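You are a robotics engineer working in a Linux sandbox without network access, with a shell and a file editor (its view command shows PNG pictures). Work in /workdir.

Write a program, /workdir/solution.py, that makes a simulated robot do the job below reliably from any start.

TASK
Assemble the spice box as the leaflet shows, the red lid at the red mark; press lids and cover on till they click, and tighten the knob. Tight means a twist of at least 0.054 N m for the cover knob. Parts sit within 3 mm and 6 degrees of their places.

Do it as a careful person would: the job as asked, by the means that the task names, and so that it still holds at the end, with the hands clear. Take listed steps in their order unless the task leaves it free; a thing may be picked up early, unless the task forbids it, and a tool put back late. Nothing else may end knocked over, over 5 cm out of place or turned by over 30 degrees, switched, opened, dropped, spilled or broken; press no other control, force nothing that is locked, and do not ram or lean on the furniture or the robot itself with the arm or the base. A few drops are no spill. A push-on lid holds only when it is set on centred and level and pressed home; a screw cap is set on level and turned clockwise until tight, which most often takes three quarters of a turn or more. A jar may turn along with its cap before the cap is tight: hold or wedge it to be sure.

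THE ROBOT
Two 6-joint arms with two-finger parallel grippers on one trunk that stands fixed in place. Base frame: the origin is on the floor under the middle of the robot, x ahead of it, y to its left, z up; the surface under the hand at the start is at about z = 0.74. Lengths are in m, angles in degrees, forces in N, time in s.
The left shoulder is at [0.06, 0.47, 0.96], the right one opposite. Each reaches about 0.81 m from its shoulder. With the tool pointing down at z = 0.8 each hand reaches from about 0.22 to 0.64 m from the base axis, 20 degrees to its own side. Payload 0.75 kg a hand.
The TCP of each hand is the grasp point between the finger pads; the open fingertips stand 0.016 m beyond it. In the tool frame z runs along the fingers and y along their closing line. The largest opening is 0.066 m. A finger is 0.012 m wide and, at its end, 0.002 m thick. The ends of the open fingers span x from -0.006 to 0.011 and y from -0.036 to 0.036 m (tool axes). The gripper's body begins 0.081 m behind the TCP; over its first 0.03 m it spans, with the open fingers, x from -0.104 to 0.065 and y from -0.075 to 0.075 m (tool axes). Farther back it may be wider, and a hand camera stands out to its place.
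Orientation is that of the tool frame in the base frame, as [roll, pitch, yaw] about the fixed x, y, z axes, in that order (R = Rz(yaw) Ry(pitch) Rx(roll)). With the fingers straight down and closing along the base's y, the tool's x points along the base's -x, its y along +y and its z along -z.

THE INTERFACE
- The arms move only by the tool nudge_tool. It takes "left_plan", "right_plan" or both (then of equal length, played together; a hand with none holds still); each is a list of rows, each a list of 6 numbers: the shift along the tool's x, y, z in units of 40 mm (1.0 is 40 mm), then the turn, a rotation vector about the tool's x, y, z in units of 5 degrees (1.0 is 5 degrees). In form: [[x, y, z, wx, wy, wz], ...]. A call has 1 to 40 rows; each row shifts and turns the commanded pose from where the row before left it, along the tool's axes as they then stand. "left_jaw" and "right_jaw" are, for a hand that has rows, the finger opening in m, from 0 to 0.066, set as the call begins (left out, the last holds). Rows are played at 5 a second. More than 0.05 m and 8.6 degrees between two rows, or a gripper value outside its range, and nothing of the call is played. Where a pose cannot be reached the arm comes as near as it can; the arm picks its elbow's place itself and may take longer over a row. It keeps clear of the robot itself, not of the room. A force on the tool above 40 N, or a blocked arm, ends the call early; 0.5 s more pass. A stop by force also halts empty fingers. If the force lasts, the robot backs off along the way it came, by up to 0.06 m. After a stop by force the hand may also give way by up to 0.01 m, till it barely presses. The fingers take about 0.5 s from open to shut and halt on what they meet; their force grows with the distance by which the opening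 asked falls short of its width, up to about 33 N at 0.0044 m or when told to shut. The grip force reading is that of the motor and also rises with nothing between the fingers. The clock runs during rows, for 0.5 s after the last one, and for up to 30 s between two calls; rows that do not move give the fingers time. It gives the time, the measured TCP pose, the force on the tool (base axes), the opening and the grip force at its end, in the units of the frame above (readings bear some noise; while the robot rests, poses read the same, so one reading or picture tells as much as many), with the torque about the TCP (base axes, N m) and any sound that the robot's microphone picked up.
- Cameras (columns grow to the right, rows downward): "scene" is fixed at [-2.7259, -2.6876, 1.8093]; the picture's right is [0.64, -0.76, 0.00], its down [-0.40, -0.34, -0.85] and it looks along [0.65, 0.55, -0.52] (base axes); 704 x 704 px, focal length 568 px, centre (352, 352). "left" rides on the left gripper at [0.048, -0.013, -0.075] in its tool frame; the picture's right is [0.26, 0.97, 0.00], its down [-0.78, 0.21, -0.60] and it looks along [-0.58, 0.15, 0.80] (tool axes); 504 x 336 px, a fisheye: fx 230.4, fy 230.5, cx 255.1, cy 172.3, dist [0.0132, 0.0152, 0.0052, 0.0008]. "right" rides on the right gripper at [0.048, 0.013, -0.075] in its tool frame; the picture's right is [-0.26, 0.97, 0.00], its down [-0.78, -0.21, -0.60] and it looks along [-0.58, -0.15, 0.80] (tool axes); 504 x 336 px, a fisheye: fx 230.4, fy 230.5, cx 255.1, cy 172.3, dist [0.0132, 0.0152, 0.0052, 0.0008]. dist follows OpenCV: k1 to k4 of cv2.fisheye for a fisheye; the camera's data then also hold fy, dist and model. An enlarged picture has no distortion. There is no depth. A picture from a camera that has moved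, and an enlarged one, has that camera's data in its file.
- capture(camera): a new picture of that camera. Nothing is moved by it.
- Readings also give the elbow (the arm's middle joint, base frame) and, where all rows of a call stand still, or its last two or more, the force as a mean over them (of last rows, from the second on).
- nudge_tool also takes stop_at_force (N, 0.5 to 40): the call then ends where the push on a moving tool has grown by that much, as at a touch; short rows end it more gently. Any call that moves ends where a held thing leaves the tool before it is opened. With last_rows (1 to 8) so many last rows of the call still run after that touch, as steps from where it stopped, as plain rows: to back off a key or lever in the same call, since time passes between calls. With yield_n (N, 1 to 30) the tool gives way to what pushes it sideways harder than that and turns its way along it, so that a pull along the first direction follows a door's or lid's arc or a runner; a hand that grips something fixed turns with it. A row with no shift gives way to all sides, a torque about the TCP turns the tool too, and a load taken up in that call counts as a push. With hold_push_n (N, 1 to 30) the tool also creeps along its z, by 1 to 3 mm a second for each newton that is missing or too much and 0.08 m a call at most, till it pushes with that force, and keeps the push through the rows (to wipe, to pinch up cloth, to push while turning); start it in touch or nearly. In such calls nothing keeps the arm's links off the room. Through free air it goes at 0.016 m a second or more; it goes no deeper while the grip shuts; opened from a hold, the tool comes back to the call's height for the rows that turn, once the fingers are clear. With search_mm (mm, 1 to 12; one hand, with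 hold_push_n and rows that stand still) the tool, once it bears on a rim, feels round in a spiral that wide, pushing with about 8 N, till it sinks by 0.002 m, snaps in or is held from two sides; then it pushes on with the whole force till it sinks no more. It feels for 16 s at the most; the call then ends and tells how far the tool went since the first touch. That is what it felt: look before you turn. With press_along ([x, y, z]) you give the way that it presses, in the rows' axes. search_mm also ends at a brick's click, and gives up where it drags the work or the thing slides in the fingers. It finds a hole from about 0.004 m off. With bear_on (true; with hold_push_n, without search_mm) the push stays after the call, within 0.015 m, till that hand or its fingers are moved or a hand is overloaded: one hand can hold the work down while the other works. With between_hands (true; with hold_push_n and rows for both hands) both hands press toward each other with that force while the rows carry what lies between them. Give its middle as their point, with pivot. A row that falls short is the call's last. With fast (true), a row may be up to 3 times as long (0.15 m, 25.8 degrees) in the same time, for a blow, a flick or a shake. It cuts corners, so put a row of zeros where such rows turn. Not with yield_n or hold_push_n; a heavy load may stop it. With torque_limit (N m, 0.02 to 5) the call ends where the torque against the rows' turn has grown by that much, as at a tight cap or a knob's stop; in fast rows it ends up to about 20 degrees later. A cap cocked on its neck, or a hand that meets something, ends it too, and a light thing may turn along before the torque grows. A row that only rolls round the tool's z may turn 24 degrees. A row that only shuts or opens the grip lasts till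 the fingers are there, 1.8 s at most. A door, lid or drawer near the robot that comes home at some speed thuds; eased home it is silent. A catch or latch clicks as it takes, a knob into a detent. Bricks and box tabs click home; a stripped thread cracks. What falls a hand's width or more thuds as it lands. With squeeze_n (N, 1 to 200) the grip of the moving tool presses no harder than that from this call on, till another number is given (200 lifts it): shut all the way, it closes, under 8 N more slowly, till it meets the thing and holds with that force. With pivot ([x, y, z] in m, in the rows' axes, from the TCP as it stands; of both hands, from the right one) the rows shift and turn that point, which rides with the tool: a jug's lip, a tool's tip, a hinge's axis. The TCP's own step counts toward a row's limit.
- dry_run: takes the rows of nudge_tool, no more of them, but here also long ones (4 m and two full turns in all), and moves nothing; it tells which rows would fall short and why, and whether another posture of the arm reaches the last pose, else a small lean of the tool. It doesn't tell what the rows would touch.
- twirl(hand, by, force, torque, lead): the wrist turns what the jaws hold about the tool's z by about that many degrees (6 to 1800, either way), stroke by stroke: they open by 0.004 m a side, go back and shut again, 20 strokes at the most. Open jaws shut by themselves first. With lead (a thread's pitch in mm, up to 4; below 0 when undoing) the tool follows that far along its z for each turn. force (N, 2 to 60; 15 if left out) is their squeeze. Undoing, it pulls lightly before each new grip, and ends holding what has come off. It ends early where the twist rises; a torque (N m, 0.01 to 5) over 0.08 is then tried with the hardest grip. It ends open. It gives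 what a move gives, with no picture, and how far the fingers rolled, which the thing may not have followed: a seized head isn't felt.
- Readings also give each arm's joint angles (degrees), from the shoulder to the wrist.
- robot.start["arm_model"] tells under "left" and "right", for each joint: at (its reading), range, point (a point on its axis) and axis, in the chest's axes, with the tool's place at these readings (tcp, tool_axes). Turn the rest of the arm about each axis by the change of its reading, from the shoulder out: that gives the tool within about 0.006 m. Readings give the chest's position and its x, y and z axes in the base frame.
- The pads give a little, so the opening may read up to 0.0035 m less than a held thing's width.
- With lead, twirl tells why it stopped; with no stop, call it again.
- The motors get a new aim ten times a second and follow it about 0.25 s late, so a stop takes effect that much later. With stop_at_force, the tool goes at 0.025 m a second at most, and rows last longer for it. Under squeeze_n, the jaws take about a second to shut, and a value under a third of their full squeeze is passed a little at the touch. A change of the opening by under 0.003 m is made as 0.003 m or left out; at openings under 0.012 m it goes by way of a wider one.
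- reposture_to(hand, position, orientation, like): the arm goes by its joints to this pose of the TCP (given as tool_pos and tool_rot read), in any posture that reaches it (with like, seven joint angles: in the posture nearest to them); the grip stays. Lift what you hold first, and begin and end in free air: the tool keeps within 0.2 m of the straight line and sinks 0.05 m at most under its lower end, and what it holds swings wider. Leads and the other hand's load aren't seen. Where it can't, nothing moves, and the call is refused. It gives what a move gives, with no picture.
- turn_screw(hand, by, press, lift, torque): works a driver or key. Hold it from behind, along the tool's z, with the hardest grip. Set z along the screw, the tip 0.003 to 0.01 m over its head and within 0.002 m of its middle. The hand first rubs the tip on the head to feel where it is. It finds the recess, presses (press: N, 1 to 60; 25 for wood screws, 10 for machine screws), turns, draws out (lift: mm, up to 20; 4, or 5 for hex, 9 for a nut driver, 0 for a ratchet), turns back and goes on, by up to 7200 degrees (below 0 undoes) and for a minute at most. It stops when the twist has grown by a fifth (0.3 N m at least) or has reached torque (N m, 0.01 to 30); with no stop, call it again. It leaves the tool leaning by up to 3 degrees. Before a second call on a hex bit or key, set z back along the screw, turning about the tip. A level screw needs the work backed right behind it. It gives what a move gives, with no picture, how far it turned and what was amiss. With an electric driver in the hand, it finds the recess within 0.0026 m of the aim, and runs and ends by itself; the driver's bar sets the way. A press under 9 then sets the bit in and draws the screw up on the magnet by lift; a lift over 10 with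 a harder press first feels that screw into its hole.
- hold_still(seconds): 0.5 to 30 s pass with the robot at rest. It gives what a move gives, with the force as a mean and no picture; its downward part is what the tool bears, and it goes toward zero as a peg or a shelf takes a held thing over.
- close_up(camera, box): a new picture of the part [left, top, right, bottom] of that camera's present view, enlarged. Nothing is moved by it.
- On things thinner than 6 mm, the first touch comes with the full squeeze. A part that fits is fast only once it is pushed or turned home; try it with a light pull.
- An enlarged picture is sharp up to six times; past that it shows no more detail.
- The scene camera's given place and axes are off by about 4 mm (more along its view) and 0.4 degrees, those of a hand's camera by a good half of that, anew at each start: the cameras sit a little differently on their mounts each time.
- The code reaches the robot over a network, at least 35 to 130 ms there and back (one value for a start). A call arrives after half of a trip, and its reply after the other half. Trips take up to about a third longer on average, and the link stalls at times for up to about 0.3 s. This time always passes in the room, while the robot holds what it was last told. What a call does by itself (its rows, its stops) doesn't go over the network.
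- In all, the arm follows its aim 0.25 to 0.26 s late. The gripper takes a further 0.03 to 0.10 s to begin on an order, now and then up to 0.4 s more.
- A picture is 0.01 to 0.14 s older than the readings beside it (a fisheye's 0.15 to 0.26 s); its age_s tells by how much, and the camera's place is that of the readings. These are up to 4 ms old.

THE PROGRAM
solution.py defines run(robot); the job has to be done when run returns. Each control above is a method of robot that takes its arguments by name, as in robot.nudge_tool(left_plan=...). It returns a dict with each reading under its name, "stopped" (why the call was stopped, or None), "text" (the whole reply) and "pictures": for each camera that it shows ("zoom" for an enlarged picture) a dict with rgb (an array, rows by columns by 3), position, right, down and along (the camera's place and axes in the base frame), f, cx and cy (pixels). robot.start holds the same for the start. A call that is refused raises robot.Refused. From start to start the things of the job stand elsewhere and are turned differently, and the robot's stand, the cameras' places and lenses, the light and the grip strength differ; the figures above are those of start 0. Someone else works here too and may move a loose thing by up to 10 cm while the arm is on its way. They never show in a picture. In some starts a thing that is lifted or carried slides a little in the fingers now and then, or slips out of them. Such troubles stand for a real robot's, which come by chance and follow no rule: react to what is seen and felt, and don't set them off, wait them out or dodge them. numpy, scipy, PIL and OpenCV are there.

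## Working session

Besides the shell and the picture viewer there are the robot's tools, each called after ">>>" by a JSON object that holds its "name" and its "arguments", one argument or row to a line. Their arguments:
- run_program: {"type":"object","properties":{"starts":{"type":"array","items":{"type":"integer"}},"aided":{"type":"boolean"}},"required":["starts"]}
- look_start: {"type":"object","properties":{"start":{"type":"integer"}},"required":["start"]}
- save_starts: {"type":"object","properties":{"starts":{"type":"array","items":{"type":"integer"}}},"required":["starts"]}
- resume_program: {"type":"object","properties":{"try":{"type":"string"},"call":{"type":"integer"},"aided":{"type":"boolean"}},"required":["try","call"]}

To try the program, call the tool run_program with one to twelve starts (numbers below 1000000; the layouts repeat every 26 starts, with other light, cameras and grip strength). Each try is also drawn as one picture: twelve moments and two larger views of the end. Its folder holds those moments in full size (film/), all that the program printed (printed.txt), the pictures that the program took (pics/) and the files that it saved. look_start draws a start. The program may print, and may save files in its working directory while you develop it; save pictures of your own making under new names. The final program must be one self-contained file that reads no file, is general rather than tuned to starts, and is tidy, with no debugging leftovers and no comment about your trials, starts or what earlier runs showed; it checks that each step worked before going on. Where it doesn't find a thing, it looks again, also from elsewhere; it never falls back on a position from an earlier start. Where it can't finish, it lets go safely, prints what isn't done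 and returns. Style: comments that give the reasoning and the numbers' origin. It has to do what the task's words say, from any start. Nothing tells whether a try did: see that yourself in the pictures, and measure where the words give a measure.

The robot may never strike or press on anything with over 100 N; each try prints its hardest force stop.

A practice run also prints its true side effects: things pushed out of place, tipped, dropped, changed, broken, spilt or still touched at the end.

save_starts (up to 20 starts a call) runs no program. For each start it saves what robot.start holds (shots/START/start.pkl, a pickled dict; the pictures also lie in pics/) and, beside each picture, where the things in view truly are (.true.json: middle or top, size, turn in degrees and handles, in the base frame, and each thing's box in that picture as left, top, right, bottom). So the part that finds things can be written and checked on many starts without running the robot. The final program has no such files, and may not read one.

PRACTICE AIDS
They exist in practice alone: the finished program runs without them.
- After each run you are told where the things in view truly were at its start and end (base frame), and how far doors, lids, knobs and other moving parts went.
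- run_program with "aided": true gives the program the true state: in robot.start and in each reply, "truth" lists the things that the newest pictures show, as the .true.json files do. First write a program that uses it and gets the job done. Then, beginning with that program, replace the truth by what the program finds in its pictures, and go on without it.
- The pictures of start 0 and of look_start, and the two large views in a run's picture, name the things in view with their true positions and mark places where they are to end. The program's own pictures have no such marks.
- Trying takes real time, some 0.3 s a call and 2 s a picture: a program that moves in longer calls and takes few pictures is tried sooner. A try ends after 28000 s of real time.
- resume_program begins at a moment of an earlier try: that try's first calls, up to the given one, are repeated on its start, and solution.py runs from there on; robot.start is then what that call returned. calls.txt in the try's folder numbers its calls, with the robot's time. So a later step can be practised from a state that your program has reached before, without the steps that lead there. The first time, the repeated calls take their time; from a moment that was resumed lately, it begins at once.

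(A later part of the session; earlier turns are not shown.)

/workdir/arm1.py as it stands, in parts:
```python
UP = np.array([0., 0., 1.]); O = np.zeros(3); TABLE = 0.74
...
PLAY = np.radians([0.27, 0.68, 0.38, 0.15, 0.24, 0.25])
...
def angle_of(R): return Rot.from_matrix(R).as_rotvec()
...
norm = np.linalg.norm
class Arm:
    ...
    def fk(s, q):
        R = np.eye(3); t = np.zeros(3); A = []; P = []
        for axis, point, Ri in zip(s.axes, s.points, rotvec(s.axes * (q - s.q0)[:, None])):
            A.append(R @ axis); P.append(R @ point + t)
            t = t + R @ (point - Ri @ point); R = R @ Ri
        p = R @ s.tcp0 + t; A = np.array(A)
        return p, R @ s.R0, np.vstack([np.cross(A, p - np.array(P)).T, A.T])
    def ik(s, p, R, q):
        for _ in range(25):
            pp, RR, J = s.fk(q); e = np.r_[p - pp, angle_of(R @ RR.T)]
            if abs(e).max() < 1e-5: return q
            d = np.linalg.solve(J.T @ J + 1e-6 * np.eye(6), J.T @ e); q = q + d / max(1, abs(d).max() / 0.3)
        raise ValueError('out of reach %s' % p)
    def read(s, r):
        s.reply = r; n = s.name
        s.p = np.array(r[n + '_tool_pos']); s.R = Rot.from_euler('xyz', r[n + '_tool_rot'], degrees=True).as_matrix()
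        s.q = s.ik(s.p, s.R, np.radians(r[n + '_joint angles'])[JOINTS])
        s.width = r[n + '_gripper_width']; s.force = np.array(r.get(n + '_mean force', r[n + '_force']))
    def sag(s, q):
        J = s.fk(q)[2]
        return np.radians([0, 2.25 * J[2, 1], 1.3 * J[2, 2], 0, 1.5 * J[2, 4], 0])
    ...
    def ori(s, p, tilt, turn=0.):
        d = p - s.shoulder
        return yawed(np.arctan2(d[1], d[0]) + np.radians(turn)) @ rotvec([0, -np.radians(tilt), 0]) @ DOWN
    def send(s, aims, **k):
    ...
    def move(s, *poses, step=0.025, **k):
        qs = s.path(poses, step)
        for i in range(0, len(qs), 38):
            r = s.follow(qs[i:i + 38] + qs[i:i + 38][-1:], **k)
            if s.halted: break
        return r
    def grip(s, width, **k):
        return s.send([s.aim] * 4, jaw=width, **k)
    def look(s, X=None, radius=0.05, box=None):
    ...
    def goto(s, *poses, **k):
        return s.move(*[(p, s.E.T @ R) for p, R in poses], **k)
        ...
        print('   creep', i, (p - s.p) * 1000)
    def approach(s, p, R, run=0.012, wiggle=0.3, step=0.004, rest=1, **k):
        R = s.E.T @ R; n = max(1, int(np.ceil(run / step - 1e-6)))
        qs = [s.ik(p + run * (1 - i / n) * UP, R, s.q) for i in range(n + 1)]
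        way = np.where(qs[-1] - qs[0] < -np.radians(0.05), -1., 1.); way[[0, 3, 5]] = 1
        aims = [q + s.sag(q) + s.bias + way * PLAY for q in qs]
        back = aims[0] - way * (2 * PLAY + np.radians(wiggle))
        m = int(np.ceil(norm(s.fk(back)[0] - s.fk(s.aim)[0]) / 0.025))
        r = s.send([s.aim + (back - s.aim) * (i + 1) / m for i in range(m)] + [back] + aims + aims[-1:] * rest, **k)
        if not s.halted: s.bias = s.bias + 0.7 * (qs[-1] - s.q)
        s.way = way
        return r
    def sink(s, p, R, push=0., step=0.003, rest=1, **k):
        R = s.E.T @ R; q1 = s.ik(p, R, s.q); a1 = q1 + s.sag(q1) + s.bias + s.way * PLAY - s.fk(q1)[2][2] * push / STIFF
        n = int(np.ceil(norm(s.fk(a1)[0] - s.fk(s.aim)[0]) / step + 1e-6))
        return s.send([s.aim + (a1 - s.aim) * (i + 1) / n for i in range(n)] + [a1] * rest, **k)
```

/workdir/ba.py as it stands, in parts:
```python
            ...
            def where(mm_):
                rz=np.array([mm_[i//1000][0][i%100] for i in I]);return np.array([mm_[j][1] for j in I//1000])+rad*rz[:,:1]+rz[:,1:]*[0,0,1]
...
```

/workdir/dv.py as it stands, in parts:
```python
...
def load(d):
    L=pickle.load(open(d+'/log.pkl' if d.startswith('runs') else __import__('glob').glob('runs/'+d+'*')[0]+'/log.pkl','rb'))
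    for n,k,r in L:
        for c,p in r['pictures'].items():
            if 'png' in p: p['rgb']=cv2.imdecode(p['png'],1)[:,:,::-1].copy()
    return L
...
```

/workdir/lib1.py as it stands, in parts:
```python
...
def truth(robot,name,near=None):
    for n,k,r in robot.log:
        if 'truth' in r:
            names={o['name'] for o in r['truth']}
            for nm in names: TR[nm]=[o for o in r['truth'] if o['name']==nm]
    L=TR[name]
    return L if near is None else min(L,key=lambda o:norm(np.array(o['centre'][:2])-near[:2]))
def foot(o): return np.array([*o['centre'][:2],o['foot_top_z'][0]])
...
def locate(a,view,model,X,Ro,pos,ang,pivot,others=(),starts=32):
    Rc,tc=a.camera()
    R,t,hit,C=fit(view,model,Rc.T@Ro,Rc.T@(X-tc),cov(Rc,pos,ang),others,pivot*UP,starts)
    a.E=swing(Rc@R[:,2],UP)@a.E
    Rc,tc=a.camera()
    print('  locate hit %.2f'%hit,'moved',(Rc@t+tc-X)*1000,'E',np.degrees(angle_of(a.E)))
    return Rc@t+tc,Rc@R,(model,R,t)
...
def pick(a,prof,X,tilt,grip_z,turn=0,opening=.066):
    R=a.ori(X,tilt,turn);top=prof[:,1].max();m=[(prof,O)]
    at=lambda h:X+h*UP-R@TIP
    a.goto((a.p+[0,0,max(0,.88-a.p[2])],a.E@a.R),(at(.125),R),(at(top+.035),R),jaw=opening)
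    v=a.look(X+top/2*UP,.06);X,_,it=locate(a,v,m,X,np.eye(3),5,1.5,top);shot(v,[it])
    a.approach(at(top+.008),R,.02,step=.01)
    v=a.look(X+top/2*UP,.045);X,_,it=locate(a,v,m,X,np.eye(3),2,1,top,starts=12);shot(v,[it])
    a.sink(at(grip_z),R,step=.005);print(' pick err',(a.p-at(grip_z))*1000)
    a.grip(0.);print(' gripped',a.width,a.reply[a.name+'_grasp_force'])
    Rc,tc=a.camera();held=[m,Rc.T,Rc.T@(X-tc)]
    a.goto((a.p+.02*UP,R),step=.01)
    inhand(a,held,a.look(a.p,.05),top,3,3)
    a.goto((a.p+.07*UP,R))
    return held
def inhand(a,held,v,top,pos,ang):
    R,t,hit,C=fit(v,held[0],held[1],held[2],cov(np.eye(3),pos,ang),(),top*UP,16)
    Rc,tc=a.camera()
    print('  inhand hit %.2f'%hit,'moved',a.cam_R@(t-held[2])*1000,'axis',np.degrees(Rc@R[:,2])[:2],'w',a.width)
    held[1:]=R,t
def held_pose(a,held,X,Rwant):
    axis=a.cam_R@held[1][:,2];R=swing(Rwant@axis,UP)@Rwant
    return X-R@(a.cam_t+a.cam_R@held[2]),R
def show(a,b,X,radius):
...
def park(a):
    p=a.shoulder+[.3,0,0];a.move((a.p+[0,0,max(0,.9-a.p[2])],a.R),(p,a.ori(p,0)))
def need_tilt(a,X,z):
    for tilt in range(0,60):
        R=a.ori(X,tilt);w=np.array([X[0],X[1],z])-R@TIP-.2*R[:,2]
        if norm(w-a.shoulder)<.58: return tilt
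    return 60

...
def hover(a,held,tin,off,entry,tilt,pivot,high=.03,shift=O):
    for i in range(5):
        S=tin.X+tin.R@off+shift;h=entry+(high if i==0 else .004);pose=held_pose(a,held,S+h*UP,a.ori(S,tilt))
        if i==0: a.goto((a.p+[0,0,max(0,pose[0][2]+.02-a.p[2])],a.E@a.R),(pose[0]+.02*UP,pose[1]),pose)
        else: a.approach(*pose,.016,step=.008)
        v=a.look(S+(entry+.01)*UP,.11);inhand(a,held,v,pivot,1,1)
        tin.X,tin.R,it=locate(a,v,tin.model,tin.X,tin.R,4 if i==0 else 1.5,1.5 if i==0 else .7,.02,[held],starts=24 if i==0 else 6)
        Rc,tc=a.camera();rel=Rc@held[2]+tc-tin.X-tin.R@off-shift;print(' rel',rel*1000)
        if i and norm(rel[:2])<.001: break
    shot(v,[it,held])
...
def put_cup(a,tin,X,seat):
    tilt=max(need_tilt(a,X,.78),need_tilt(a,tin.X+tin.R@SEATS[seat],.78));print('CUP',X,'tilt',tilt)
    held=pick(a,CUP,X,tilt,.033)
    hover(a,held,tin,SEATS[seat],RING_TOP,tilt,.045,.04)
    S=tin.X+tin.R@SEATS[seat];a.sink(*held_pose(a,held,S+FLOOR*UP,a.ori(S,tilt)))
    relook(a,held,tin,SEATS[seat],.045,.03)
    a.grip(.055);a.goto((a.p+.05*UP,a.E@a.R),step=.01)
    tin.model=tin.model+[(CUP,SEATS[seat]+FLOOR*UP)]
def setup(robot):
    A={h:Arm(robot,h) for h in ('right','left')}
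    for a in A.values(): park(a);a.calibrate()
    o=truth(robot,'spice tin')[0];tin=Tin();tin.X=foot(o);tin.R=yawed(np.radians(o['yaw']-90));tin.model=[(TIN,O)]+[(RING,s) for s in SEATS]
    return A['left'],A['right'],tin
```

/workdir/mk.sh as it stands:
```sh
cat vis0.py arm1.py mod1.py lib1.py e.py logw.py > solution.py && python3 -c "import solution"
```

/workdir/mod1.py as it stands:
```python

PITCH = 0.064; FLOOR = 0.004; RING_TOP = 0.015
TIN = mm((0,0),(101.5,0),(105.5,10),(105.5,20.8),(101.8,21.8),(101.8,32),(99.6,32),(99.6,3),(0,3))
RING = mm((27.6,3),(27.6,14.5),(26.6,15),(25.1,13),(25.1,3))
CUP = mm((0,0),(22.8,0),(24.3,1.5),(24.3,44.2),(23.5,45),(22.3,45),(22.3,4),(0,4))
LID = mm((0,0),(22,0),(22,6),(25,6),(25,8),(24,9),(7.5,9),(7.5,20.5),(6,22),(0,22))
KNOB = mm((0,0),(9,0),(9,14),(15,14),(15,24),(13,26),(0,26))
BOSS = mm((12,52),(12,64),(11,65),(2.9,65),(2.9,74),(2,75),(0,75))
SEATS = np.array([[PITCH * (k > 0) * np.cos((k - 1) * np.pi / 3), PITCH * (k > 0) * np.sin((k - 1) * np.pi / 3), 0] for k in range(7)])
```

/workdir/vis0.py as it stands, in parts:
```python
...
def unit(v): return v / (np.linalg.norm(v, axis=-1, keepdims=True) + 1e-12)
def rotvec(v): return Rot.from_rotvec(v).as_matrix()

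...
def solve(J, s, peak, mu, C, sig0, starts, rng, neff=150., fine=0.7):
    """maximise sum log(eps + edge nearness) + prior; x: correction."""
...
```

View /workdir/v/a.png

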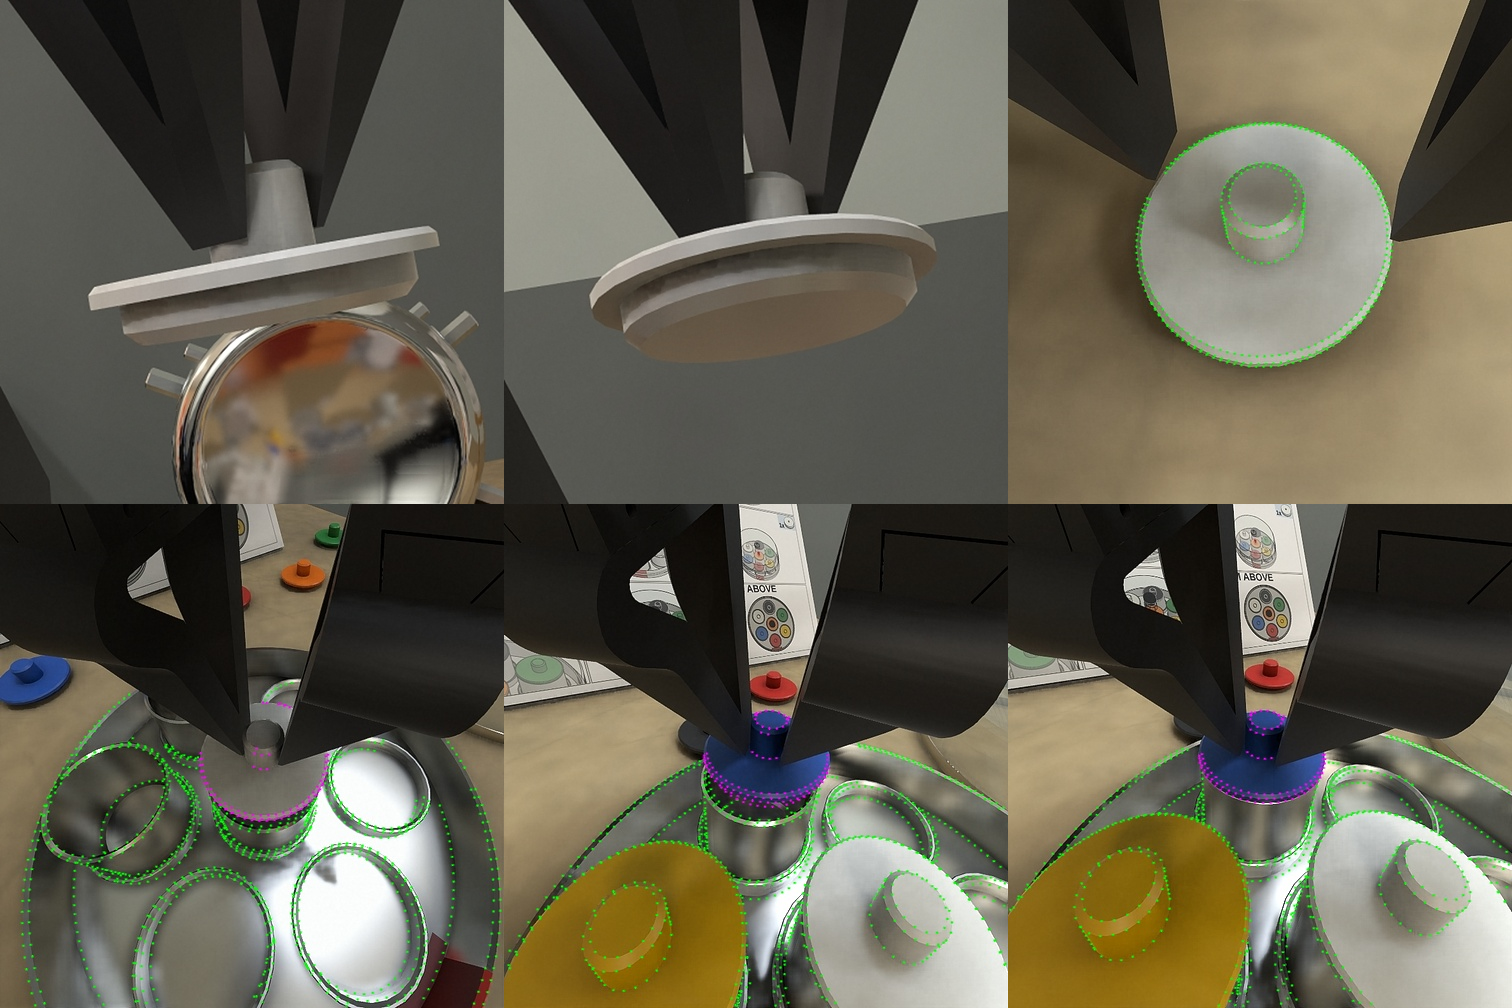

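```bash
cd /workdir && cat > t12.py <<'E'
from dv import *
from vis0 import *
exec(open('arm1.py').read())
class Rb: pass
out=[]
for run,h in (('012','right'),('012','left')):
  L=load(run);rb=Rb();rb.start=L[0][2];a=Arm(rb,h)
  p,R,_=a.fk(a.aim);aim=a.aim;prev=None
  for i,(n,k,r) in enumerate(L):
    if n=='nudge_tool' and h+'_plan' in k:
        a.read(r)
        for w in k[h+'_plan']: p=p+R@np.array(w[:3])*.04;R=R@rotvec(np.radians(np.array(w[3:])*5));aim=a.ik(p,R,aim)
        lag=np.degrees(aim-a.q-a.sag(a.q));d=a.p-a.shoulder;u=unit(d*[1,1,0]);e=(p-a.fk(a.q+a.sag(a.q)+PLAY*[1,1,1,1,-1,1])[0])*1000
        if 3<i<32 or i>64: print(i,len(k[h+'_plan']),'aim',np.degrees(aim)[[1,2,4]].round(2),'lag',lag.round(2),'rad %.1f z %.1f'%(e@u,e[2]),'clock',r['clock'])
E
python3 t12.py | cut -c1-140
```

```text
4 7 aim [38.23 68.07 67.95] lag [ 0.29  0.49  0.53  0.24 -0.2   0.32] rad -0.6 z 1.0 clock 13.7
5 8 aim [38.46 67.6  68.18] lag [0.35 0.78 0.15 0.12 0.3  0.5 ] rad -0.9 z 0.1 clock 15.9
6 8 aim [38.75 67.22 68.68] lag [0.26 0.67 0.23 0.27 0.23 0.04] rad -0.9 z 0.8 clock 18.0
7 8 aim [38.64 67.3  68.6 ] lag [0.2  0.63 0.24 0.15 0.25 0.2 ] rad -1.0 z 1.1 clock 20.2
8 10 aim [38.93 67.72 67.9 ] lag [0.31 0.65 0.32 0.01 0.05 0.53] rad -0.7 z 0.5 clock 22.8
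9 11 aim [39.3  68.17 66.98] lag [0.35 0.73 0.25 0.03 0.24 0.34] rad -1.1 z 0.0 clock 25.5
10 6 aim [37.51 65.51 71.61] lag [ 0.25  0.58  0.53  0.11 -0.19 -0.12] rad -0.8 z 0.1 clock 27.3
11 8 aim [38.55 67.6  68.18] lag [ 0.19  0.51  0.54  0.12 -0.02  0.3 ] rad -1.3 z 0.7 clock 29.4
12 8 aim [38.48 67.6  68.35] lag [ 0.28  0.54  0.54 -0.   -0.16  0.51] rad -0.8 z 0.4 clock 31.6
13 8 aim [38.52 67.61 68.21] lag [0.13 0.57 0.33 0.24 0.02 0.15] rad -0.5 z 1.2 clock 33.8
14 8 aim [38.54 67.4  68.39] lag [ 0.33  0.5   0.49 -0.1   0.03  0.44] rad -1.2 z 1.0 clock 35.9
15 10 aim [38.8  67.97 67.67] lag [ 0.21  0.52  0.5   0.11 -0.21  0.42] rad -0.4 z 0.8 clock 38.5
16 11 aim [39.17 68.34 66.72] lag [ 0.19  0.46  0.73  0.14 -0.36  0.07] rad -0.9 z 0.3 clock 41.3
17 6 aim [37.24 65.99 71.01] lag [ 0.2   0.69 -0.03  0.01  0.67 -0.11] rad -1.2 z 1.8 clock 43.0
18 7 aim [38.66 67.04 69.04] lag [ 0.37  0.53  0.45  0.01 -0.06  0.33] rad -0.7 z 1.0 clock 45.0
19 7 aim [38.5  67.52 68.31] lag [0.32 0.68 0.09 0.11 0.35 0.42] rad -0.6 z 1.3 clock 47.0
20 7 aim [38.65 67.16 68.73] lag [0.33 0.6  0.19 0.1  0.33 0.51] rad -0.9 z 1.5 clock 48.9
21 7 aim [38.58 67.26 68.7 ] lag [ 0.3   0.41  0.46  0.11 -0.15  0.45] rad -0.3 z 2.1 clock 50.9
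22 8 aim [38.71 67.93 67.49] lag [ 0.36  0.59  0.18 -0.1   0.06  0.48] rad 0.1 z 1.9 clock 53.0
23 8 aim [39.23 68.03 66.99] lag [0.21 0.52 0.36 0.24 0.14 0.16] rad -1.0 z 1.4 clock 55.2
24 6 aim [37.3  65.62 71.51] lag [-0.34  0.47  0.38  0.03  0.07 -0.3 ] rad -0.8 z 1.9 clock 57.0
25 5 aim [38.44 67.45 68.44] lag [0.31 0.36 0.48 0.13 0.18 0.25] rad -1.5 z 2.3 clock 58.5
26 6 aim [38.33 67.55 68.56] lag [0.24 0.39 0.43 0.14 0.19 0.15] rad -1.3 z 2.3 clock 60.3
27 6 aim [38.37 67.5  68.57] lag [ 0.35  0.51  0.52  0.13 -0.01  0.23] rad -1.2 z 0.8 clock 62.0
28 6 aim [38.49 67.59 68.36] lag [0.24 0.63 0.03 0.22 0.46 0.47] rad -0.6 z 2.1 clock 63.8
29 7 aim [38.94 67.5  68.1 ] lag [ 0.32  0.27  0.85 -0.1  -0.2   0.55] rad -1.8 z 1.3 clock 65.8
30 7 aim [38.91 68.69 66.73] lag [ 0.32  0.26  0.85  0.01 -0.19  0.48] rad -1.9 z 1.5 clock 67.7
31 21 aim [ -9.38 118.68  69.76] lag [-0.72 -0.65  0.18 -0.01  0.61 -0.32] rad -2.0 z 7.9 clock 72.5
65 8 aim [36.92 70.38 71.82] lag [0.32 0.7  0.29 0.03 0.14 0.39] rad -0.9 z 0.3 clock 152.8
66 10 aim [37.52 70.43 71.68] lag [ 0.31  0.37  0.99  0.14 -0.85  0.18] rad -0.5 z -0.3 clock 155.4
67 11 aim [37.54 71.51 69.97] lag [ 0.31  0.23  1.15  0.03 -0.76 -0.05] rad -1.4 z 0.2 clock 158.2
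68 6 aim [35.48 69.13 74.51] lag [ 0.32  0.33  0.96  0.04 -0.36 -0.28] rad -2.0 z 0.2 clock 159.9
69 7 aim [36.81 70.72 71.91] lag [ 0.4   0.47  0.67 -0.08 -0.32  0.16] rad -0.9 z 0.4 clock 161.9
70 8 aim [36.96 70.42 71.95] lag [ 0.29  0.29  0.81 -0.08 -0.47  0.08] rad -0.8 z 1.4 clock 164.1
71 8 aim [36.77 70.56 71.8 ] lag [ 0.32  0.41  0.94  0.13 -0.73  0.49] rad -0.7 z -0.4 clock 166.2
72 8 aim [36.89 70.7  71.54] lag [ 0.34  0.24  1.12  0.02 -0.63  0.17] rad -1.7 z 0.3 clock 168.4
73 10 aim [37.06 71.26 70.91] lag [ 0.22  0.22  0.78 -0.08 -0.28  0.52] rad -1.2 z 2.1 clock 170.9
74 11 aim [37.4  71.3  70.54] lag [ 0.16  0.31  0.89  0.13 -0.47  0.03] rad -1.2 z 0.8 clock 173.7
75 6 aim [35.55 68.88 74.8 ] lag [-0.3   0.39  0.9  -0.08 -0.25 -0.12] rad -2.1 z 0.0 clock 175.5
76 6 aim [36.87 70.65 72.02] lag [ 0.35  0.17  1.2   0.02 -0.74  0.1 ] rad -1.6 z 0.5 clock 177.2
77 7 aim [36.65 70.95 71.53] lag [ 0.25  0.28  1.    0.13 -0.55  0.19] rad -1.4 z 0.5 clock 179.2
78 7 aim [36.77 70.75 71.72] lag [ 0.16  0.45  0.64  0.24 -0.06 -0.2 ] rad -1.6 z 0.8 clock 181.2
79 7 aim [36.93 70.39 72.21] lag [ 0.36  0.2   0.96  0.03 -0.54  0.3 ] rad -1.2 z 1.4 clock 183.1
80 8 aim [37.02 71.11 71.  ] lag [ 0.2   0.42  0.83  0.24 -0.32  0.31] rad -1.6 z 0.1 clock 185.3
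81 8 aim [37.59 71.35 70.5 ] lag [ 0.15  0.34  0.81  0.13 -0.53 -0.07] rad -0.6 z 0.9 clock 187.4
82 6 aim [35.59 68.8  74.75] lag [-0.39  0.56  0.54 -0.07 -0.07 -0.18] rad -1.2 z 0.2 clock 189.2
83 5 aim [37.04 70.29 72.2 ] lag [ 0.25  0.5   0.74  0.02 -0.52  0.12] rad -0.6 z -0.2 clock 190.8
84 6 aim [36.99 70.5  71.76] lag [ 0.11  0.63 -0.06 -0.08 -0.05  0.05] rad 1.6 z 2.6 clock 192.5
85 6 aim [37.12 69.7  72.23] lag [ 0.14  0.5   0.6   0.13 -0.26 -0.04] rad -0.8 z 0.5 clock 194.3
86 6 aim [36.98 70.35 72.02] lag [ 0.3   0.36  0.89  0.02 -0.61  0.08] rad -0.8 z 0.4 clock 196.1
87 7 aim [37.18 71.03 70.93] lag [ 0.12  0.59  0.54  0.34 -0.2   0.13] rad -0.8 z -0.0 clock 198.0
88 7 aim [37.77 71.06 70.62] lag [ 0.2   0.41  0.86  0.02 -0.53  0.15] rad -1.0 z 0.1 clock 200.0
89 20 aim [ -9.25 118.72  69.39] lag [-0.58 -0.6   0.27  0.06  0.08 -0.23] rad -0.6 z 7.2 clock 204.6
```

```bash
cd /workdir && python3 - <<'E'
s=open('arm1.py').read();i=s.index('    def approach')
s=s[:i]+'''    def approach(s, p, R, run=0.016, pitch=1., n=2, wiggle=0.3, gain=0.6, **k):
        R = s.E.T @ R; qs = []
        for f in np.linspace(1, 0, n + 1):
            Rf = R @ rotvec([0, np.radians(pitch * f), 0])
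            qs.append(s.ik(p + run * f * UP + (R - Rf) @ [0, 0, .025], Rf, s.q))
        way = np.where(qs[-1] < qs[0], -1., 1.); way[[0, 3, 5]] = 1
        aims = [q + s.sag(q) + s.bias + way * PLAY for q in qs]
        back = aims[0] - way * (2 * PLAY + np.radians(wiggle))
        m = int(np.ceil(norm(s.fk(back)[0] - s.fk(s.aim)[0]) / 0.025))
        r = s.send([s.aim + (back - s.aim) * (i + 1) / m for i in range(m)] + [back] + aims + aims[-1:], **k)
        if not s.halted: s.bias = s.bias + gain * (qs[-1] - s.q)
        s.way = way; s.dq = qs[-1] - qs[0]
        return r
'''+s[s.index('    def sink'):]
open('arm1.py','w').write(s)
E
cat > e.py <<'E'
def run(robot):
    A={h:Arm(robot,h) for h in ('right','left')};rng=np.random.default_rng(0)
    for a in A.values(): park(a)
    for h,p0,tilt in (('left',(.407,.013,.81),0),('right',(.47,.03,.82),28)):
      a=A[h];p0=np.array(p0);R=a.ori(p0,tilt);u=unit((p0-a.shoulder)*[1,1,0]);B=np.array([u,np.cross(UP,u),UP]);print(h,p0,tilt)
      a.move((p0+[0,0,.08],R),(p0+[0,0,.02],R))
      for run_,pitch,n in ((.016,0,2),(.016,0,1),(.016,1,2),(.016,1.5,1),(.016,2,2)):
        E=[];S=[]
        for i in range(2): a.approach(p0,R,run_,pitch,n)
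        for i in range(8):
            p=p0+rng.uniform(-.0015,.0015,3);a.approach(p,R,run_,pitch,n,gain=0);E.append(B@(a.p+a.R[:,2]*.025-p-R[:,2]*.025)*1000);f0=a.p+a.R[:,2]*.025
            R2=R@rotvec([0,-np.radians(.4*(pitch>0)),0]);a.sink(p-.004*UP+(R-R2)[:,2]*.025,R2,step=.02);S.append(B@(a.p+a.R[:,2]*.025-f0)*1000)
        print(run_,pitch,n,'dq',np.degrees(a.dq)[[1,2,4]],'sd',np.std(E,0),'sink',np.mean(S,0),np.std(S,0))
      park(a)
E
sh mk.sh
```

```text
(no output)
```

>>> {"name": "run_program", "arguments": {
  "starts": [0],
  "aided": true
}}

```text
start 0: the program ran to its end; ended at 292 s after 186 calls; force stops 0; side effects: none; picture: runs/014_start0/film.png
truly, at the start (base frame, m): spice tin middle [0.406, 0.014, 0.756], turned -91.0 degrees; spice cup middle [0.331, 0.172, 0.762], turned 104.0 degrees; spice cup middle [0.476, 0.222, 0.762], turned 6.0 degrees; spice cup middle [0.561, 0.364, 0.762], turned -8.0 degrees; spice cup middle [0.244, 0.273, 0.762], turned -89.0 degrees; spice cup middle [0.244, 0.171, 0.762], turned 20.0 degrees; spice cup middle [0.326, 0.284, 0.762], turned 157.0 degrees; spice cup middle [0.454, 0.296, 0.762], turned 158.0 degrees; red cup lid middle [0.594, -0.09, 0.751], turned -41.0 degrees; yellow cup lid middle [0.558, 0.164, 0.751], turned -93.0 degrees; green cup lid middle [0.624, -0.289, 0.751], turned -92.0 degrees; black cup lid middle [0.557, -0.007, 0.751], turned -91.0 degrees; white cup lid middle [0.575, 0.282, 0.751], turned -89.0 degrees; blue cup lid middle [0.596, 0.088, 0.751], turned -79.0 degrees; orange cup lid middle [0.575, -0.182, 0.751], turned -147.0 degrees; clear cover middle [0.386, -0.227, 0.777], turned -86.0 degrees
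truly, at the end (base frame, m): spice tin middle [0.406, 0.014, 0.756], turned -91.0 degrees; spice cup middle [0.331, 0.172, 0.762], turned 104.0 degrees; spice cup middle [0.476, 0.222, 0.762], turned 6.0 degrees; spice cup middle [0.561, 0.364, 0.762], turned -8.0 degrees; spice cup middle [0.244, 0.273, 0.762], turned -89.0 degrees; spice cup middle [0.244, 0.171, 0.762], turned 20.0 degrees; spice cup middle [0.326, 0.284, 0.762], turned 157.0 degrees; spice cup middle [0.454, 0.296, 0.762], turned 158.0 degrees; red cup lid middle [0.594, -0.09, 0.751], turned -41.0 degrees; yellow cup lid middle [0.558, 0.164, 0.751], turned -93.0 degrees; green cup lid middle [0.624, -0.289, 0.751], turned -92.0 degrees; black cup lid middle [0.557, -0.007, 0.751], turned -91.0 degrees; white cup lid middle [0.575, 0.282, 0.751], turned -89.0 degrees; blue cup lid middle [0.596, 0.088, 0.751], turned -79.0 degrees; orange cup lid middle [0.575, -0.182, 0.751], turned -147.0 degrees; clear cover middle [0.386, -0.227, 0.777], turned -86.0 degrees
6 1.5 1 dq [ 0.27  3.24 -5.01] sd [ 1.03  1.45  1.07] sink [ 0.02  0.34 -3.88] [ 0.76  0.18  1.77]
0.016 2 2 dq [-0.16  4.24 -6.08] sd [ 0.71  0.59  1.45] sink [ 0.43  0.09 -2.84] [ 0.98  0.48  2.12]
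```

```bash
cd /workdir && cat runs/014*/out.txt
```

```text
left [ 0.41  0.01  0.81] 0
0.016 0 2 dq [ 1.10  0.99 -2.08] sd [ 0.76  0.66  0.58] sink [ 0.15 -0.12 -4.11] [ 0.63  0.13  1.15]
0.016 0 1 dq [ 1.07  1.02 -2.09] sd [ 1.50  1.34  1.21] sink [ 0.07 -0.13 -4.41] [ 0.90  0.19  0.96]
0.016 1 2 dq [-0.19  3.50 -4.30] sd [ 1.48  0.41  2.64] sink [ 0.02 -0.27 -3.96] [ 0.92  0.57  1.95]
0.016 1.5 1 dq [-0.90  4.86 -5.46] sd [ 0.59  0.63  0.72] sink [ 0.14 -0.83 -4.05] [ 0.33  0.10  0.49]
0.016 2 2 dq [-1.50  6.04 -6.54] sd [ 0.61  0.51  0.55] sink [ 0.34 -0.39 -3.60] [ 0.62  0.55  0.63]
right [ 0.47  0.03  0.82] 28
0.016 0 2 dq [ 1.35  0.59 -1.95] sd [ 0.82  0.82  1.11] sink [-0.31  0.15 -4.81] [ 0.56  0.34  0.46]
0.016 0 1 dq [ 1.35  0.62 -1.96] sd [ 1.01  0.84  1.47] sink [-0.04  0.04 -3.84] [ 0.56  0.20  0.83]
0.016 1 2 dq [ 0.64  2.35 -3.99] sd [ 1.19  1.10  0.68] sink [-0.26  0.26 -5.63] [ 0.73  0.28  1.30]
0.016 1.5 1 dq [ 0.27  3.24 -5.01] sd [ 1.03  1.45  1.07] sink [ 0.02  0.34 -3.88] [ 0.76  0.18  1.77]
0.016 2 2 dq [-0.16  4.24 -6.08] sd [ 0.71  0.59  1.45] sink [ 0.43  0.09 -2.84] [ 0.98  0.48  2.12]
```

```bash
cd /workdir && cat >> arm1.py <<'E'
    def come(s, X, R, point, run=0.016):
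        """Take up the play above X."""
        R = s.E.T @ R; q1 = s.ik(X - R @ point, R, s.q)
        q0 = s.ik(X - R @ point + run * UP, R, s.q)
        s.way = np.where(q1 < q0, -1., 1.); s.way[[0, 2, 3, 5]] = 1
        q0 = q0 - np.radians([.3, 0, .3, .1, 0, .1])
        aim = q0 + s.sag(q0) + s.bias + s.way * PLAY; back = aim - s.way * (2 * PLAY + np.radians(0.3))
        m = int(np.ceil(norm(s.fk(back)[0] - s.fk(s.aim)[0]) / 0.025))
        s.send([s.aim + (back - s.aim) * (i + 1) / m for i in range(m)] + [back + (aim - back) * f for f in (0, .5, .8, 1)])
        s.bias = s.bias + 0.5 * (q0 - s.q)
        return q0, q1
    def step(s, dq, X, point, rows=2):
        p, R, J = s.fk(s.q + dq); r = R @ point
        G = (J[:3] + np.cross(J[3:].T, r).T)[:, [0, 1, 4]]
        dq = dq.copy(); dq[[0, 1, 4]] += np.linalg.solve(G, X - p - r)
        against = dq * s.way < 0; flip = against & (abs(dq) > np.radians(0.07)) & [True, False, False, False, True, False]
        dq[against & ~flip] = 0; s.way[flip] *= -1
        d = dq + 2 * PLAY * s.way * flip + s.sag(s.q + dq) - s.sag(s.q)
        s.send([s.aim + d * (i + 1) / rows for i in range(rows)])
    def lower(s, X, R, point, run=0.016, fs=(.6, .25, 0), rows=2):
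        q0, q1 = s.come(X, R, point, run); last = 1
        for f in fs:
            p, Rf, _ = s.fk(q1 + f * (q0 - q1))
            s.step((q1 - q0) * (last - f), p + Rf @ point, point, rows); last = f
        s.rate = (q1 - s.ik(X - s.E.T @ R @ point + .001 * UP, s.E.T @ R, q1)) / .001
E
cat > e.py <<'E'
def run(robot):
    A={h:Arm(robot,h) for h in ('right','left')};rng=np.random.default_rng(0);pt=np.array([0,0,.025])
    for a in A.values(): park(a)
    for h,p0,tilt in (('left',(.407,.013,.79),0),('right',(.47,.03,.80),28)):
      a=A[h];p0=np.array(p0);R=a.ori(p0,tilt);u=unit((p0-a.shoulder)*[1,1,0]);B=np.array([u,np.cross(UP,u),UP]);print(h,p0,tilt)
      a.move((p0+[0,0,.10],R),(p0+[0,0,.05],R))
      for run_,fs,rows in ((.016,(.6,.25,0),2),(.016,(.6,.25,0),4),(.016,(.65,.35,.15,0),2),(.012,(.4,0),3)):
        E=[];S=[];S2=[];T=[]
        for i in range(8):
            p=p0+rng.uniform(-.003,.003,3);a.lower(p,R,pt,run_,fs,rows);E.append(B@(a.p+a.R@pt-p)*1000);T.append(np.degrees(norm(angle_of(a.R@R.T))))
            a.step(a.rate*.003,p-.003*UP,pt,rows);S.append(B@(a.p+a.R@pt-p)*1000)
        print(run_,fs,rows,'err',np.mean(E,0),np.std(E,0),'turn %.1f'%np.max(T),'sink',np.mean(S,0),np.std(S,0))
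      park(a)
E
sh mk.sh
```

```text
(no output)
```

>>> {"name": "run_program", "arguments": {
  "starts": [0],
  "aided": true
}}

```text
start 0: the program ran to its end; ended at 435 s after 326 calls; force stops 0; side effects: none; picture: runs/015_start0/film.png
truly, at the start (base frame, m): spice tin middle [0.406, 0.014, 0.756], turned -91.0 degrees; spice cup middle [0.331, 0.172, 0.762], turned 104.0 degrees; spice cup middle [0.476, 0.222, 0.762], turned 6.0 degrees; spice cup middle [0.561, 0.364, 0.762], turned -8.0 degrees; spice cup middle [0.244, 0.273, 0.762], turned -89.0 degrees; spice cup middle [0.244, 0.171, 0.762], turned 20.0 degrees; spice cup middle [0.326, 0.284, 0.762], turned 157.0 degrees; spice cup middle [0.454, 0.296, 0.762], turned 158.0 degrees; red cup lid middle [0.594, -0.09, 0.751], turned -41.0 degrees; yellow cup lid middle [0.558, 0.164, 0.751], turned -93.0 degrees; green cup lid middle [0.624, -0.289, 0.751], turned -92.0 degrees; black cup lid middle [0.557, -0.007, 0.751], turned -91.0 degrees; white cup lid middle [0.575, 0.282, 0.751], turned -89.0 degrees; blue cup lid middle [0.596, 0.088, 0.751], turned -79.0 degrees; orange cup lid middle [0.575, -0.182, 0.751], turned -147.0 degrees; clear cover middle [0.386, -0.227, 0.777], turned -86.0 degrees
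truly, at the end (base frame, m): spice tin middle [0.406, 0.014, 0.756], turned -91.0 degrees; spice cup middle [0.331, 0.172, 0.762], turned 104.0 degrees; spice cup middle [0.476, 0.222, 0.762], turned 6.0 degrees; spice cup middle [0.561, 0.364, 0.762], turned -8.0 degrees; spice cup middle [0.244, 0.273, 0.762], turned -89.0 degrees; spice cup middle [0.244, 0.171, 0.762], turned 20.0 degrees; spice cup middle [0.326, 0.284, 0.762], turned 157.0 degrees; spice cup middle [0.454, 0.296, 0.762], turned 158.0 degrees; red cup lid middle [0.594, -0.09, 0.751], turned -41.0 degrees; yellow cup lid middle [0.558, 0.164, 0.751], turned -93.0 degrees; green cup lid middle [0.624, -0.289, 0.751], turned -92.0 degrees; black cup lid middle [0.557, -0.007, 0.751], turned -91.0 degrees; white cup lid middle [0.575, 0.282, 0.751], turned -89.0 degrees; blue cup lid middle [0.596, 0.088, 0.751], turned -79.0 degrees; orange cup lid middle [0.575, -0.182, 0.751], turned -147.0 degrees; clear cover middle [0.386, -0.227, 0.777], turned -86.0 degrees
.31 -1.24] [ 0.80  0.60  1.41] turn 0.9 sink [-0.47 -0.02 -3.52] [ 0.79  0.91  0.59]
0.012 (0.4, 0) 3 err [ 0.24 -0.02  0.57] [ 1.40  0.91  2.37] turn 1.0 sink [-0.91 -0.14 -4.19] [ 0.86  0.76  0.61]
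```

```bash
cd /workdir && cat runs/015*/out.txt
```

```text
left [ 0.41  0.01  0.79] 0
0.016 (0.6, 0.25, 0) 2 err [-0.31 -0.60 -0.82] [ 0.78  0.57  1.75] turn 0.6 sink [-1.47 -0.23 -4.61] [ 1.19  0.54  1.75]
0.016 (0.6, 0.25, 0) 4 err [ 0.57  0.13 -0.13] [ 1.16  0.78  2.08] turn 0.8 sink [-0.64 -0.25 -4.01] [ 1.48  0.79  2.19]
0.016 (0.65, 0.35, 0.15, 0) 2 err [-0.41  0.14 -0.73] [ 1.38  0.65  2.72] turn 0.9 sink [-0.52 -0.23 -4.00] [ 1.32  0.53  1.23]
0.012 (0.4, 0) 3 err [-0.57 -0.67 -0.09] [ 1.32  0.45  1.72] turn 0.8 sink [-0.19 -0.85 -3.89] [ 1.46  0.45  2.02]
right [ 0.47  0.03  0.80] 28
0.016 (0.6, 0.25, 0) 2 err [ 0.04 -0.01  0.55] [ 0.71  0.47  2.11] turn 0.8 sink [-0.46 -0.28 -3.70] [ 1.19  0.83  1.70]
0.016 (0.6, 0.25, 0) 4 err [-1.04 -0.33 -1.46] [ 1.36  0.52  1.91] turn 1.1 sink [ 0.52  0.25 -2.59] [ 0.76  0.37  1.12]
0.016 (0.65, 0.35, 0.15, 0) 2 err [-0.40 -0.31 -1.24] [ 0.80  0.60  1.41] turn 0.9 sink [-0.47 -0.02 -3.52] [ 0.79  0.91  0.59]
0.012 (0.4, 0) 3 err [ 0.24 -0.02  0.57] [ 1.40  0.91  2.37] turn 1.0 sink [-0.91 -0.14 -4.19] [ 0.86  0.76  0.61]
```

```bash
cd /workdir && python3 - <<'E'
s=open('arm1.py').read();i=s.index('    def approach')
s=s[:i]+'''    def approach(s, p, R, run=0.016, gain=0.5, **k):
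        R = s.E.T @ R; n = int(round(run / 0.004))
        qs = [s.ik(p + run * f * UP, R, s.q) for f in np.linspace(1, 0, n + 1)]
        s.way = np.where(qs[-1] < qs[0], -1., 1.); s.way[[0, 3, 5]] = 1
        aims = np.array([q + s.sag(q) + s.bias + s.way * PLAY for q in qs])
        aims -= np.outer(np.clip(np.linspace(1, -1 / (n - 1), n + 1), 0, 1), s.way * np.radians([.3, 0, .2, .2, 0, .2]))
        back = aims[0] - s.way * (2 * PLAY + np.radians(0.1))
        m = int(np.ceil(norm(s.fk(back)[0] - s.fk(s.aim)[0]) / 0.02))
        r = s.send([s.aim + (back - s.aim) * (i + 1) / m for i in range(m)] + [back, *aims, aims[-1]], **k)
        if not s.halted: s.bias = s.bias + gain * (qs[-1] - s.q)
        return r
'''+s[s.index('    def sink'):s.index('    def come')]
open('arm1.py','w').write(s)
s=open('lib1.py').read()
s=s.replace("R,.02,step=.01)","R,.02,gain=.8)").replace("a.approach(*pose,.016,step=.008)","a.approach(*pose,.016,gain=.8 if i==1 else .4)")
s=s.replace("  locate hit","  L").replace("print('  L","0 and print('  L").replace("print('  inhand","0 and print('  inhand")
s+='''
def put_lid(A,tin,name,seat):
    X=foot(truth(A[0].robot,name+' cup lid')[0]);off=SEATS[seat]
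    need=lambda a:max(need_tilt(a,X,.76),need_tilt(a,tin.X+tin.R@off,.80))
    a=min(A,key=need);tilt=need(a);print('LID',name,X,a.name,'tilt',tilt)
    for b in A:
        if b is not a and norm(b.p-b.shoulder)>.32: park(b)
    held=pick(a,LID,X,tilt,.012,opening=.04)
    hover(a,held,tin,off,.049,tilt,.01,.025)
    S=tin.X+tin.R@off;pose=held_pose(a,held,S+.044*UP,a.ori(S,tilt))
    for push in (8,18,28,38):
        r=a.sink(*pose,push,rest=3);print('push',push,'err',(a.p-pose[0])*1000,'F',a.force)
        if 'snap' in r['text'] or r['stopped']: break
    if not r['stopped']: a.sink(*pose)
    a.grip(.03);a.goto((a.p+.05*UP,a.E@a.R),step=.01);a.look(S+.04*UP,.11)
    tin.model=tin.model+[(LID,off+.043*UP)]
'''
open('lib1.py','w').write(s)
E
sed -i 's/^LID = .*/LID = mm((0,0),(19.3,0),(21.3,2),(21.3,6),(25,6),(25,8),(24,9),(7.5,9),(7.5,20.5),(6,22),(0,22))/' mod1.py
cat > e.py <<'E'
def run(robot):
    a,b,tin=setup(robot)
    p=np.array([.42,-.28,.95]);b.move((p,b.ori(p,10)));b.look()
    X=foot(truth(robot,'cover knob')[0]);tilt=need_tilt(b,X,.76);print('KNOB',tilt)
    held=pick(b,KNOB,X,tilt,.016,opening=.05)
    p=np.array([.42,-.12,.99]);b.goto((p,b.ori(p,tilt)));show(b,a,b.p+[0,0,-.015],.025);park(a)
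    pose=held_pose(b,held,X+.002*UP,b.ori(X,tilt));b.goto((pose[0]+.12*UP,pose[1]),(pose[0]+.03*UP,pose[1]));b.approach(*pose);b.grip(.05);park(b)
    cups=sorted([foot(o) for o in truth(robot,'spice cup')],key=lambda c:c[0])
    for X,seat in zip(cups,(0,6,1,5,2,4,3)): put_cup(a,tin,X,seat)
    for name,seat in (('white',5),('black',4),('green',3),('orange',0),('blue',6),('yellow',2),('red',1)): put_lid((a,b),tin,name,seat)
    park(a);park(b)
    for c in ((.40,-.26,.83),(.33,-.22,.83)): pass
    p=np.array([.35,-.28,.97]);b.move((p,b.ori(p,0)));b.look();print('MARK',robot.n)
    X=foot(truth(robot,'clear cover')[0]);tilt=max(need_tilt(b,X,.80),need_tilt(b,tin.X,.82));print('COVER',X,tilt)
    b.look(X+.03*UP,.12)
    held=pick(b,BOSS,X,tilt,.055,opening=.05)
    b.look();b.look(b.p-.04*UP,.14)
    p=np.array([.42,-.18,1.0]);b.goto((p,b.ori(p,tilt)));show(b,a,b.p+[0,0,-.04],.12);a.look(b.p+[0,.1,-.06],.03);a.look(b.p+[.1,0,-.05],.04);a.look(b.p,.03)
E
sh mk.sh
```

```text
(no output)
```

>>> {"name": "run_program", "arguments": {
  "starts": [0],
  "aided": true
}}

```text
start 0: the program ran to its end; ended at 10 s after 6 calls; force stops 0; side effects: none; picture: runs/016_start0/film.png
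truly, at the start (base frame, m): spice tin middle [0.406, 0.014, 0.756], turned -91.0 degrees; spice cup middle [0.331, 0.172, 0.762], turned 104.0 degrees; spice cup middle [0.476, 0.222, 0.762], turned 6.0 degrees; spice cup middle [0.561, 0.364, 0.762], turned -8.0 degrees; spice cup middle [0.244, 0.273, 0.762], turned -89.0 degrees; spice cup middle [0.244, 0.171, 0.762], turned 20.0 degrees; spice cup middle [0.326, 0.284, 0.762], turned 157.0 degrees; spice cup middle [0.454, 0.296, 0.762], turned 158.0 degrees; red cup lid middle [0.594, -0.09, 0.751], turned -41.0 degrees; yellow cup lid middle [0.558, 0.164, 0.751], turned -93.0 degrees; green cup lid middle [0.624, -0.289, 0.751], turned -92.0 degrees; black cup lid middle [0.557, -0.007, 0.751], turned -91.0 degrees; white cup lid middle [0.575, 0.282, 0.751], turned -89.0 degrees; blue cup lid middle [0.596, 0.088, 0.751], turned -79.0 degrees; orange cup lid middle [0.575, -0.182, 0.751], turned -147.0 degrees; clear cover middle [0.386, -0.227, 0.777], turned -86.0 degrees
truly, at the end (base frame, m): spice tin middle [0.406, 0.014, 0.756], turned -91.0 degrees; spice cup middle [0.331, 0.172, 0.762], turned 104.0 degrees; spice cup middle [0.476, 0.222, 0.762], turned 6.0 degrees; spice cup middle [0.561, 0.364, 0.762], turned -8.0 degrees; spice cup middle [0.244, 0.273, 0.762], turned -89.0 degrees; spice cup middle [0.244, 0.171, 0.762], turned 20.0 degrees; spice cup middle [0.326, 0.284, 0.762], turned 157.0 degrees; spice cup middle [0.454, 0.296, 0.762], turned 158.0 degrees; red cup lid middle [0.594, -0.09, 0.751], turned -41.0 degrees; yellow cup lid middle [0.558, 0.164, 0.751], turned -93.0 degrees; green cup lid middle [0.624, -0.289, 0.751], turned -92.0 degrees; black cup lid middle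 [0.557, -0.007, 0.751], turned -91.0 degrees; white cup lid middle [0.575, 0.282, 0.751], turned -89.0 degrees; blue cup lid middle [0.596, 0.088, 0.751], turned -79.0 degrees; orange cup lid middle [0.575, -0.182, 0.751], turned -147.0 degrees; clear cover middle [0.386, -0.227, 0.777], turned -86.0 degrees
Traceback (most recent call last):
  File "solution.py", line 486, in run
    try: _run(L)
         ~~~~^^^
  File "solution.py", line 441, in run
    X=foot(truth(robot,'cover knob')[0]);tilt=need_tilt(b,X,.76);print('KNOB',tilt)
           ~~~~~^^^^^^^^^^^^^^^^^^^^
  File "solution.py", line 341, in truth
    L=TR[name]
      ~~^^^^^^
KeyError: 'cover knob'

h(robot,'cover knob')[0]);tilt=need_tilt(b,X,.76);print('KNOB',tilt)
           ~~~~~^^^^^^^^^^^^^^^^^^^^
  File "solution.py", line 341, in truth
    L=TR[name]
      ~~^^^^^^
KeyError: 'cover knob'
```

```bash
cd /workdir && cat runs/016*/out.txt | sed 's/  */ /g' | tr '\n' ';' | sed 's/;CUP/\nCUP/g; s/;LID/\nLID/g; s/;COVER/\nCOVER/g'
```

```text
right mount [-2.38 1.53 1.95] 0.8809523809523809;left mount [ 1.51 -2.14 0.38] 0.9523809523809523;Traceback (most recent call last):; File "solution.py", line 486, in run; try: _run(L); ~~~~^^^; File "solution.py", line 441, in run; X=foot(truth(robot,'cover knob')[0]);tilt=need_tilt(b,X,.76);print('KNOB',tilt); ~~~~~^^^^^^^^^^^^^^^^^^^^; File "solution.py", line 341, in truth; L=TR[name]; ~~^^^^^^;KeyError: 'cover knob';
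```

```bash
cd /workdir && sed -i "s/X=foot(truth(robot,'cover knob')\[0\]);tilt/X=np.array([.543,-.269,.74]);tilt/" e.py && sh mk.sh && cat > o.sh <<'E'
cat runs/$1*/out.txt | sed 's/  */ /g' | tr '\n' ';' | sed 's/;\([A-Z][A-Z][A-Z]\)/\n\1/g; s/nudge_tool: None | //g; s/\[ /[/g'
E
```

```text
(no output)
```

>>> {"name": "run_program", "arguments": {
  "starts": [0],
  "aided": true
}}

```text
start 0: the program ran to its end; ended at 566 s after 368 calls; force stops 0; side effects: sp cover is still touched; picture: runs/017_start0/film.png
truly, at the start (base frame, m): spice tin middle [0.406, 0.014, 0.756], turned -91.0 degrees; spice cup middle [0.331, 0.172, 0.762], turned 104.0 degrees; spice cup middle [0.476, 0.222, 0.762], turned 6.0 degrees; spice cup middle [0.561, 0.364, 0.762], turned -8.0 degrees; spice cup middle [0.244, 0.273, 0.762], turned -89.0 degrees; spice cup middle [0.244, 0.171, 0.762], turned 20.0 degrees; spice cup middle [0.326, 0.284, 0.762], turned 157.0 degrees; spice cup middle [0.454, 0.296, 0.762], turned 158.0 degrees; red cup lid middle [0.594, -0.09, 0.751], turned -41.0 degrees; yellow cup lid middle [0.558, 0.164, 0.751], turned -93.0 degrees; green cup lid middle [0.624, -0.289, 0.751], turned -92.0 degrees; black cup lid middle [0.557, -0.007, 0.751], turned -91.0 degrees; white cup lid middle [0.575, 0.282, 0.751], turned -89.0 degrees; blue cup lid middle [0.596, 0.088, 0.751], turned -79.0 degrees; orange cup lid middle [0.575, -0.182, 0.751], turned -147.0 degrees; clear cover middle [0.386, -0.227, 0.777], turned -86.0 degrees
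truly, at the end (base frame, m): spice tin middle [0.406, 0.014, 0.756], turned -91.0 degrees; spice cup middle [0.439, 0.069, 0.766], turned 105.0 degrees; spice cup middle [0.471, 0.013, 0.766], turned -10.0 degrees; spice cup middle [0.437, -0.042, 0.766], turned -50.0 degrees; spice cup middle [0.406, 0.014, 0.766], turned -97.0 degrees; spice cup middle [0.375, 0.071, 0.766], turned 26.0 degrees; spice cup middle [0.342, 0.015, 0.766], turned 134.0 degrees; spice cup middle [0.373, -0.041, 0.766], turned 125.0 degrees; red cup lid middle [0.342, 0.015, 0.794], turned -18.0 degrees; yellow cup lid middle [0.373, -0.041, 0.794], turned -121.0 degrees; green cup lid middle [0.437, -0.042, 0.794], turned -62.0 degrees; black cup lid middle [0.471, 0.013, 0.794], turned -87.0 degrees; white cup lid middle [0.439, 0.069, 0.794], turned -116.0 degrees; blue cup lid middle [0.375, 0.071, 0.794], turned -90.0 degrees; orange cup lid middle [0.406, 0.014, 0.794], turned -121.0 degrees; clear cover middle [0.408, -0.192, 0.967], turned -72.0 degrees
47 -0.47 15.55]
   #340 nudge_tool: None | heard: snap
push 28 err [-0.21 -0.66 -1.28] F [  1.68   2.61  19.20]
MARK 348
COVER [ 0.39 -0.23  0.74] 6
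 pick err [-1.73  2.15 -0.54]
 gripped 0.0251 32.9
```

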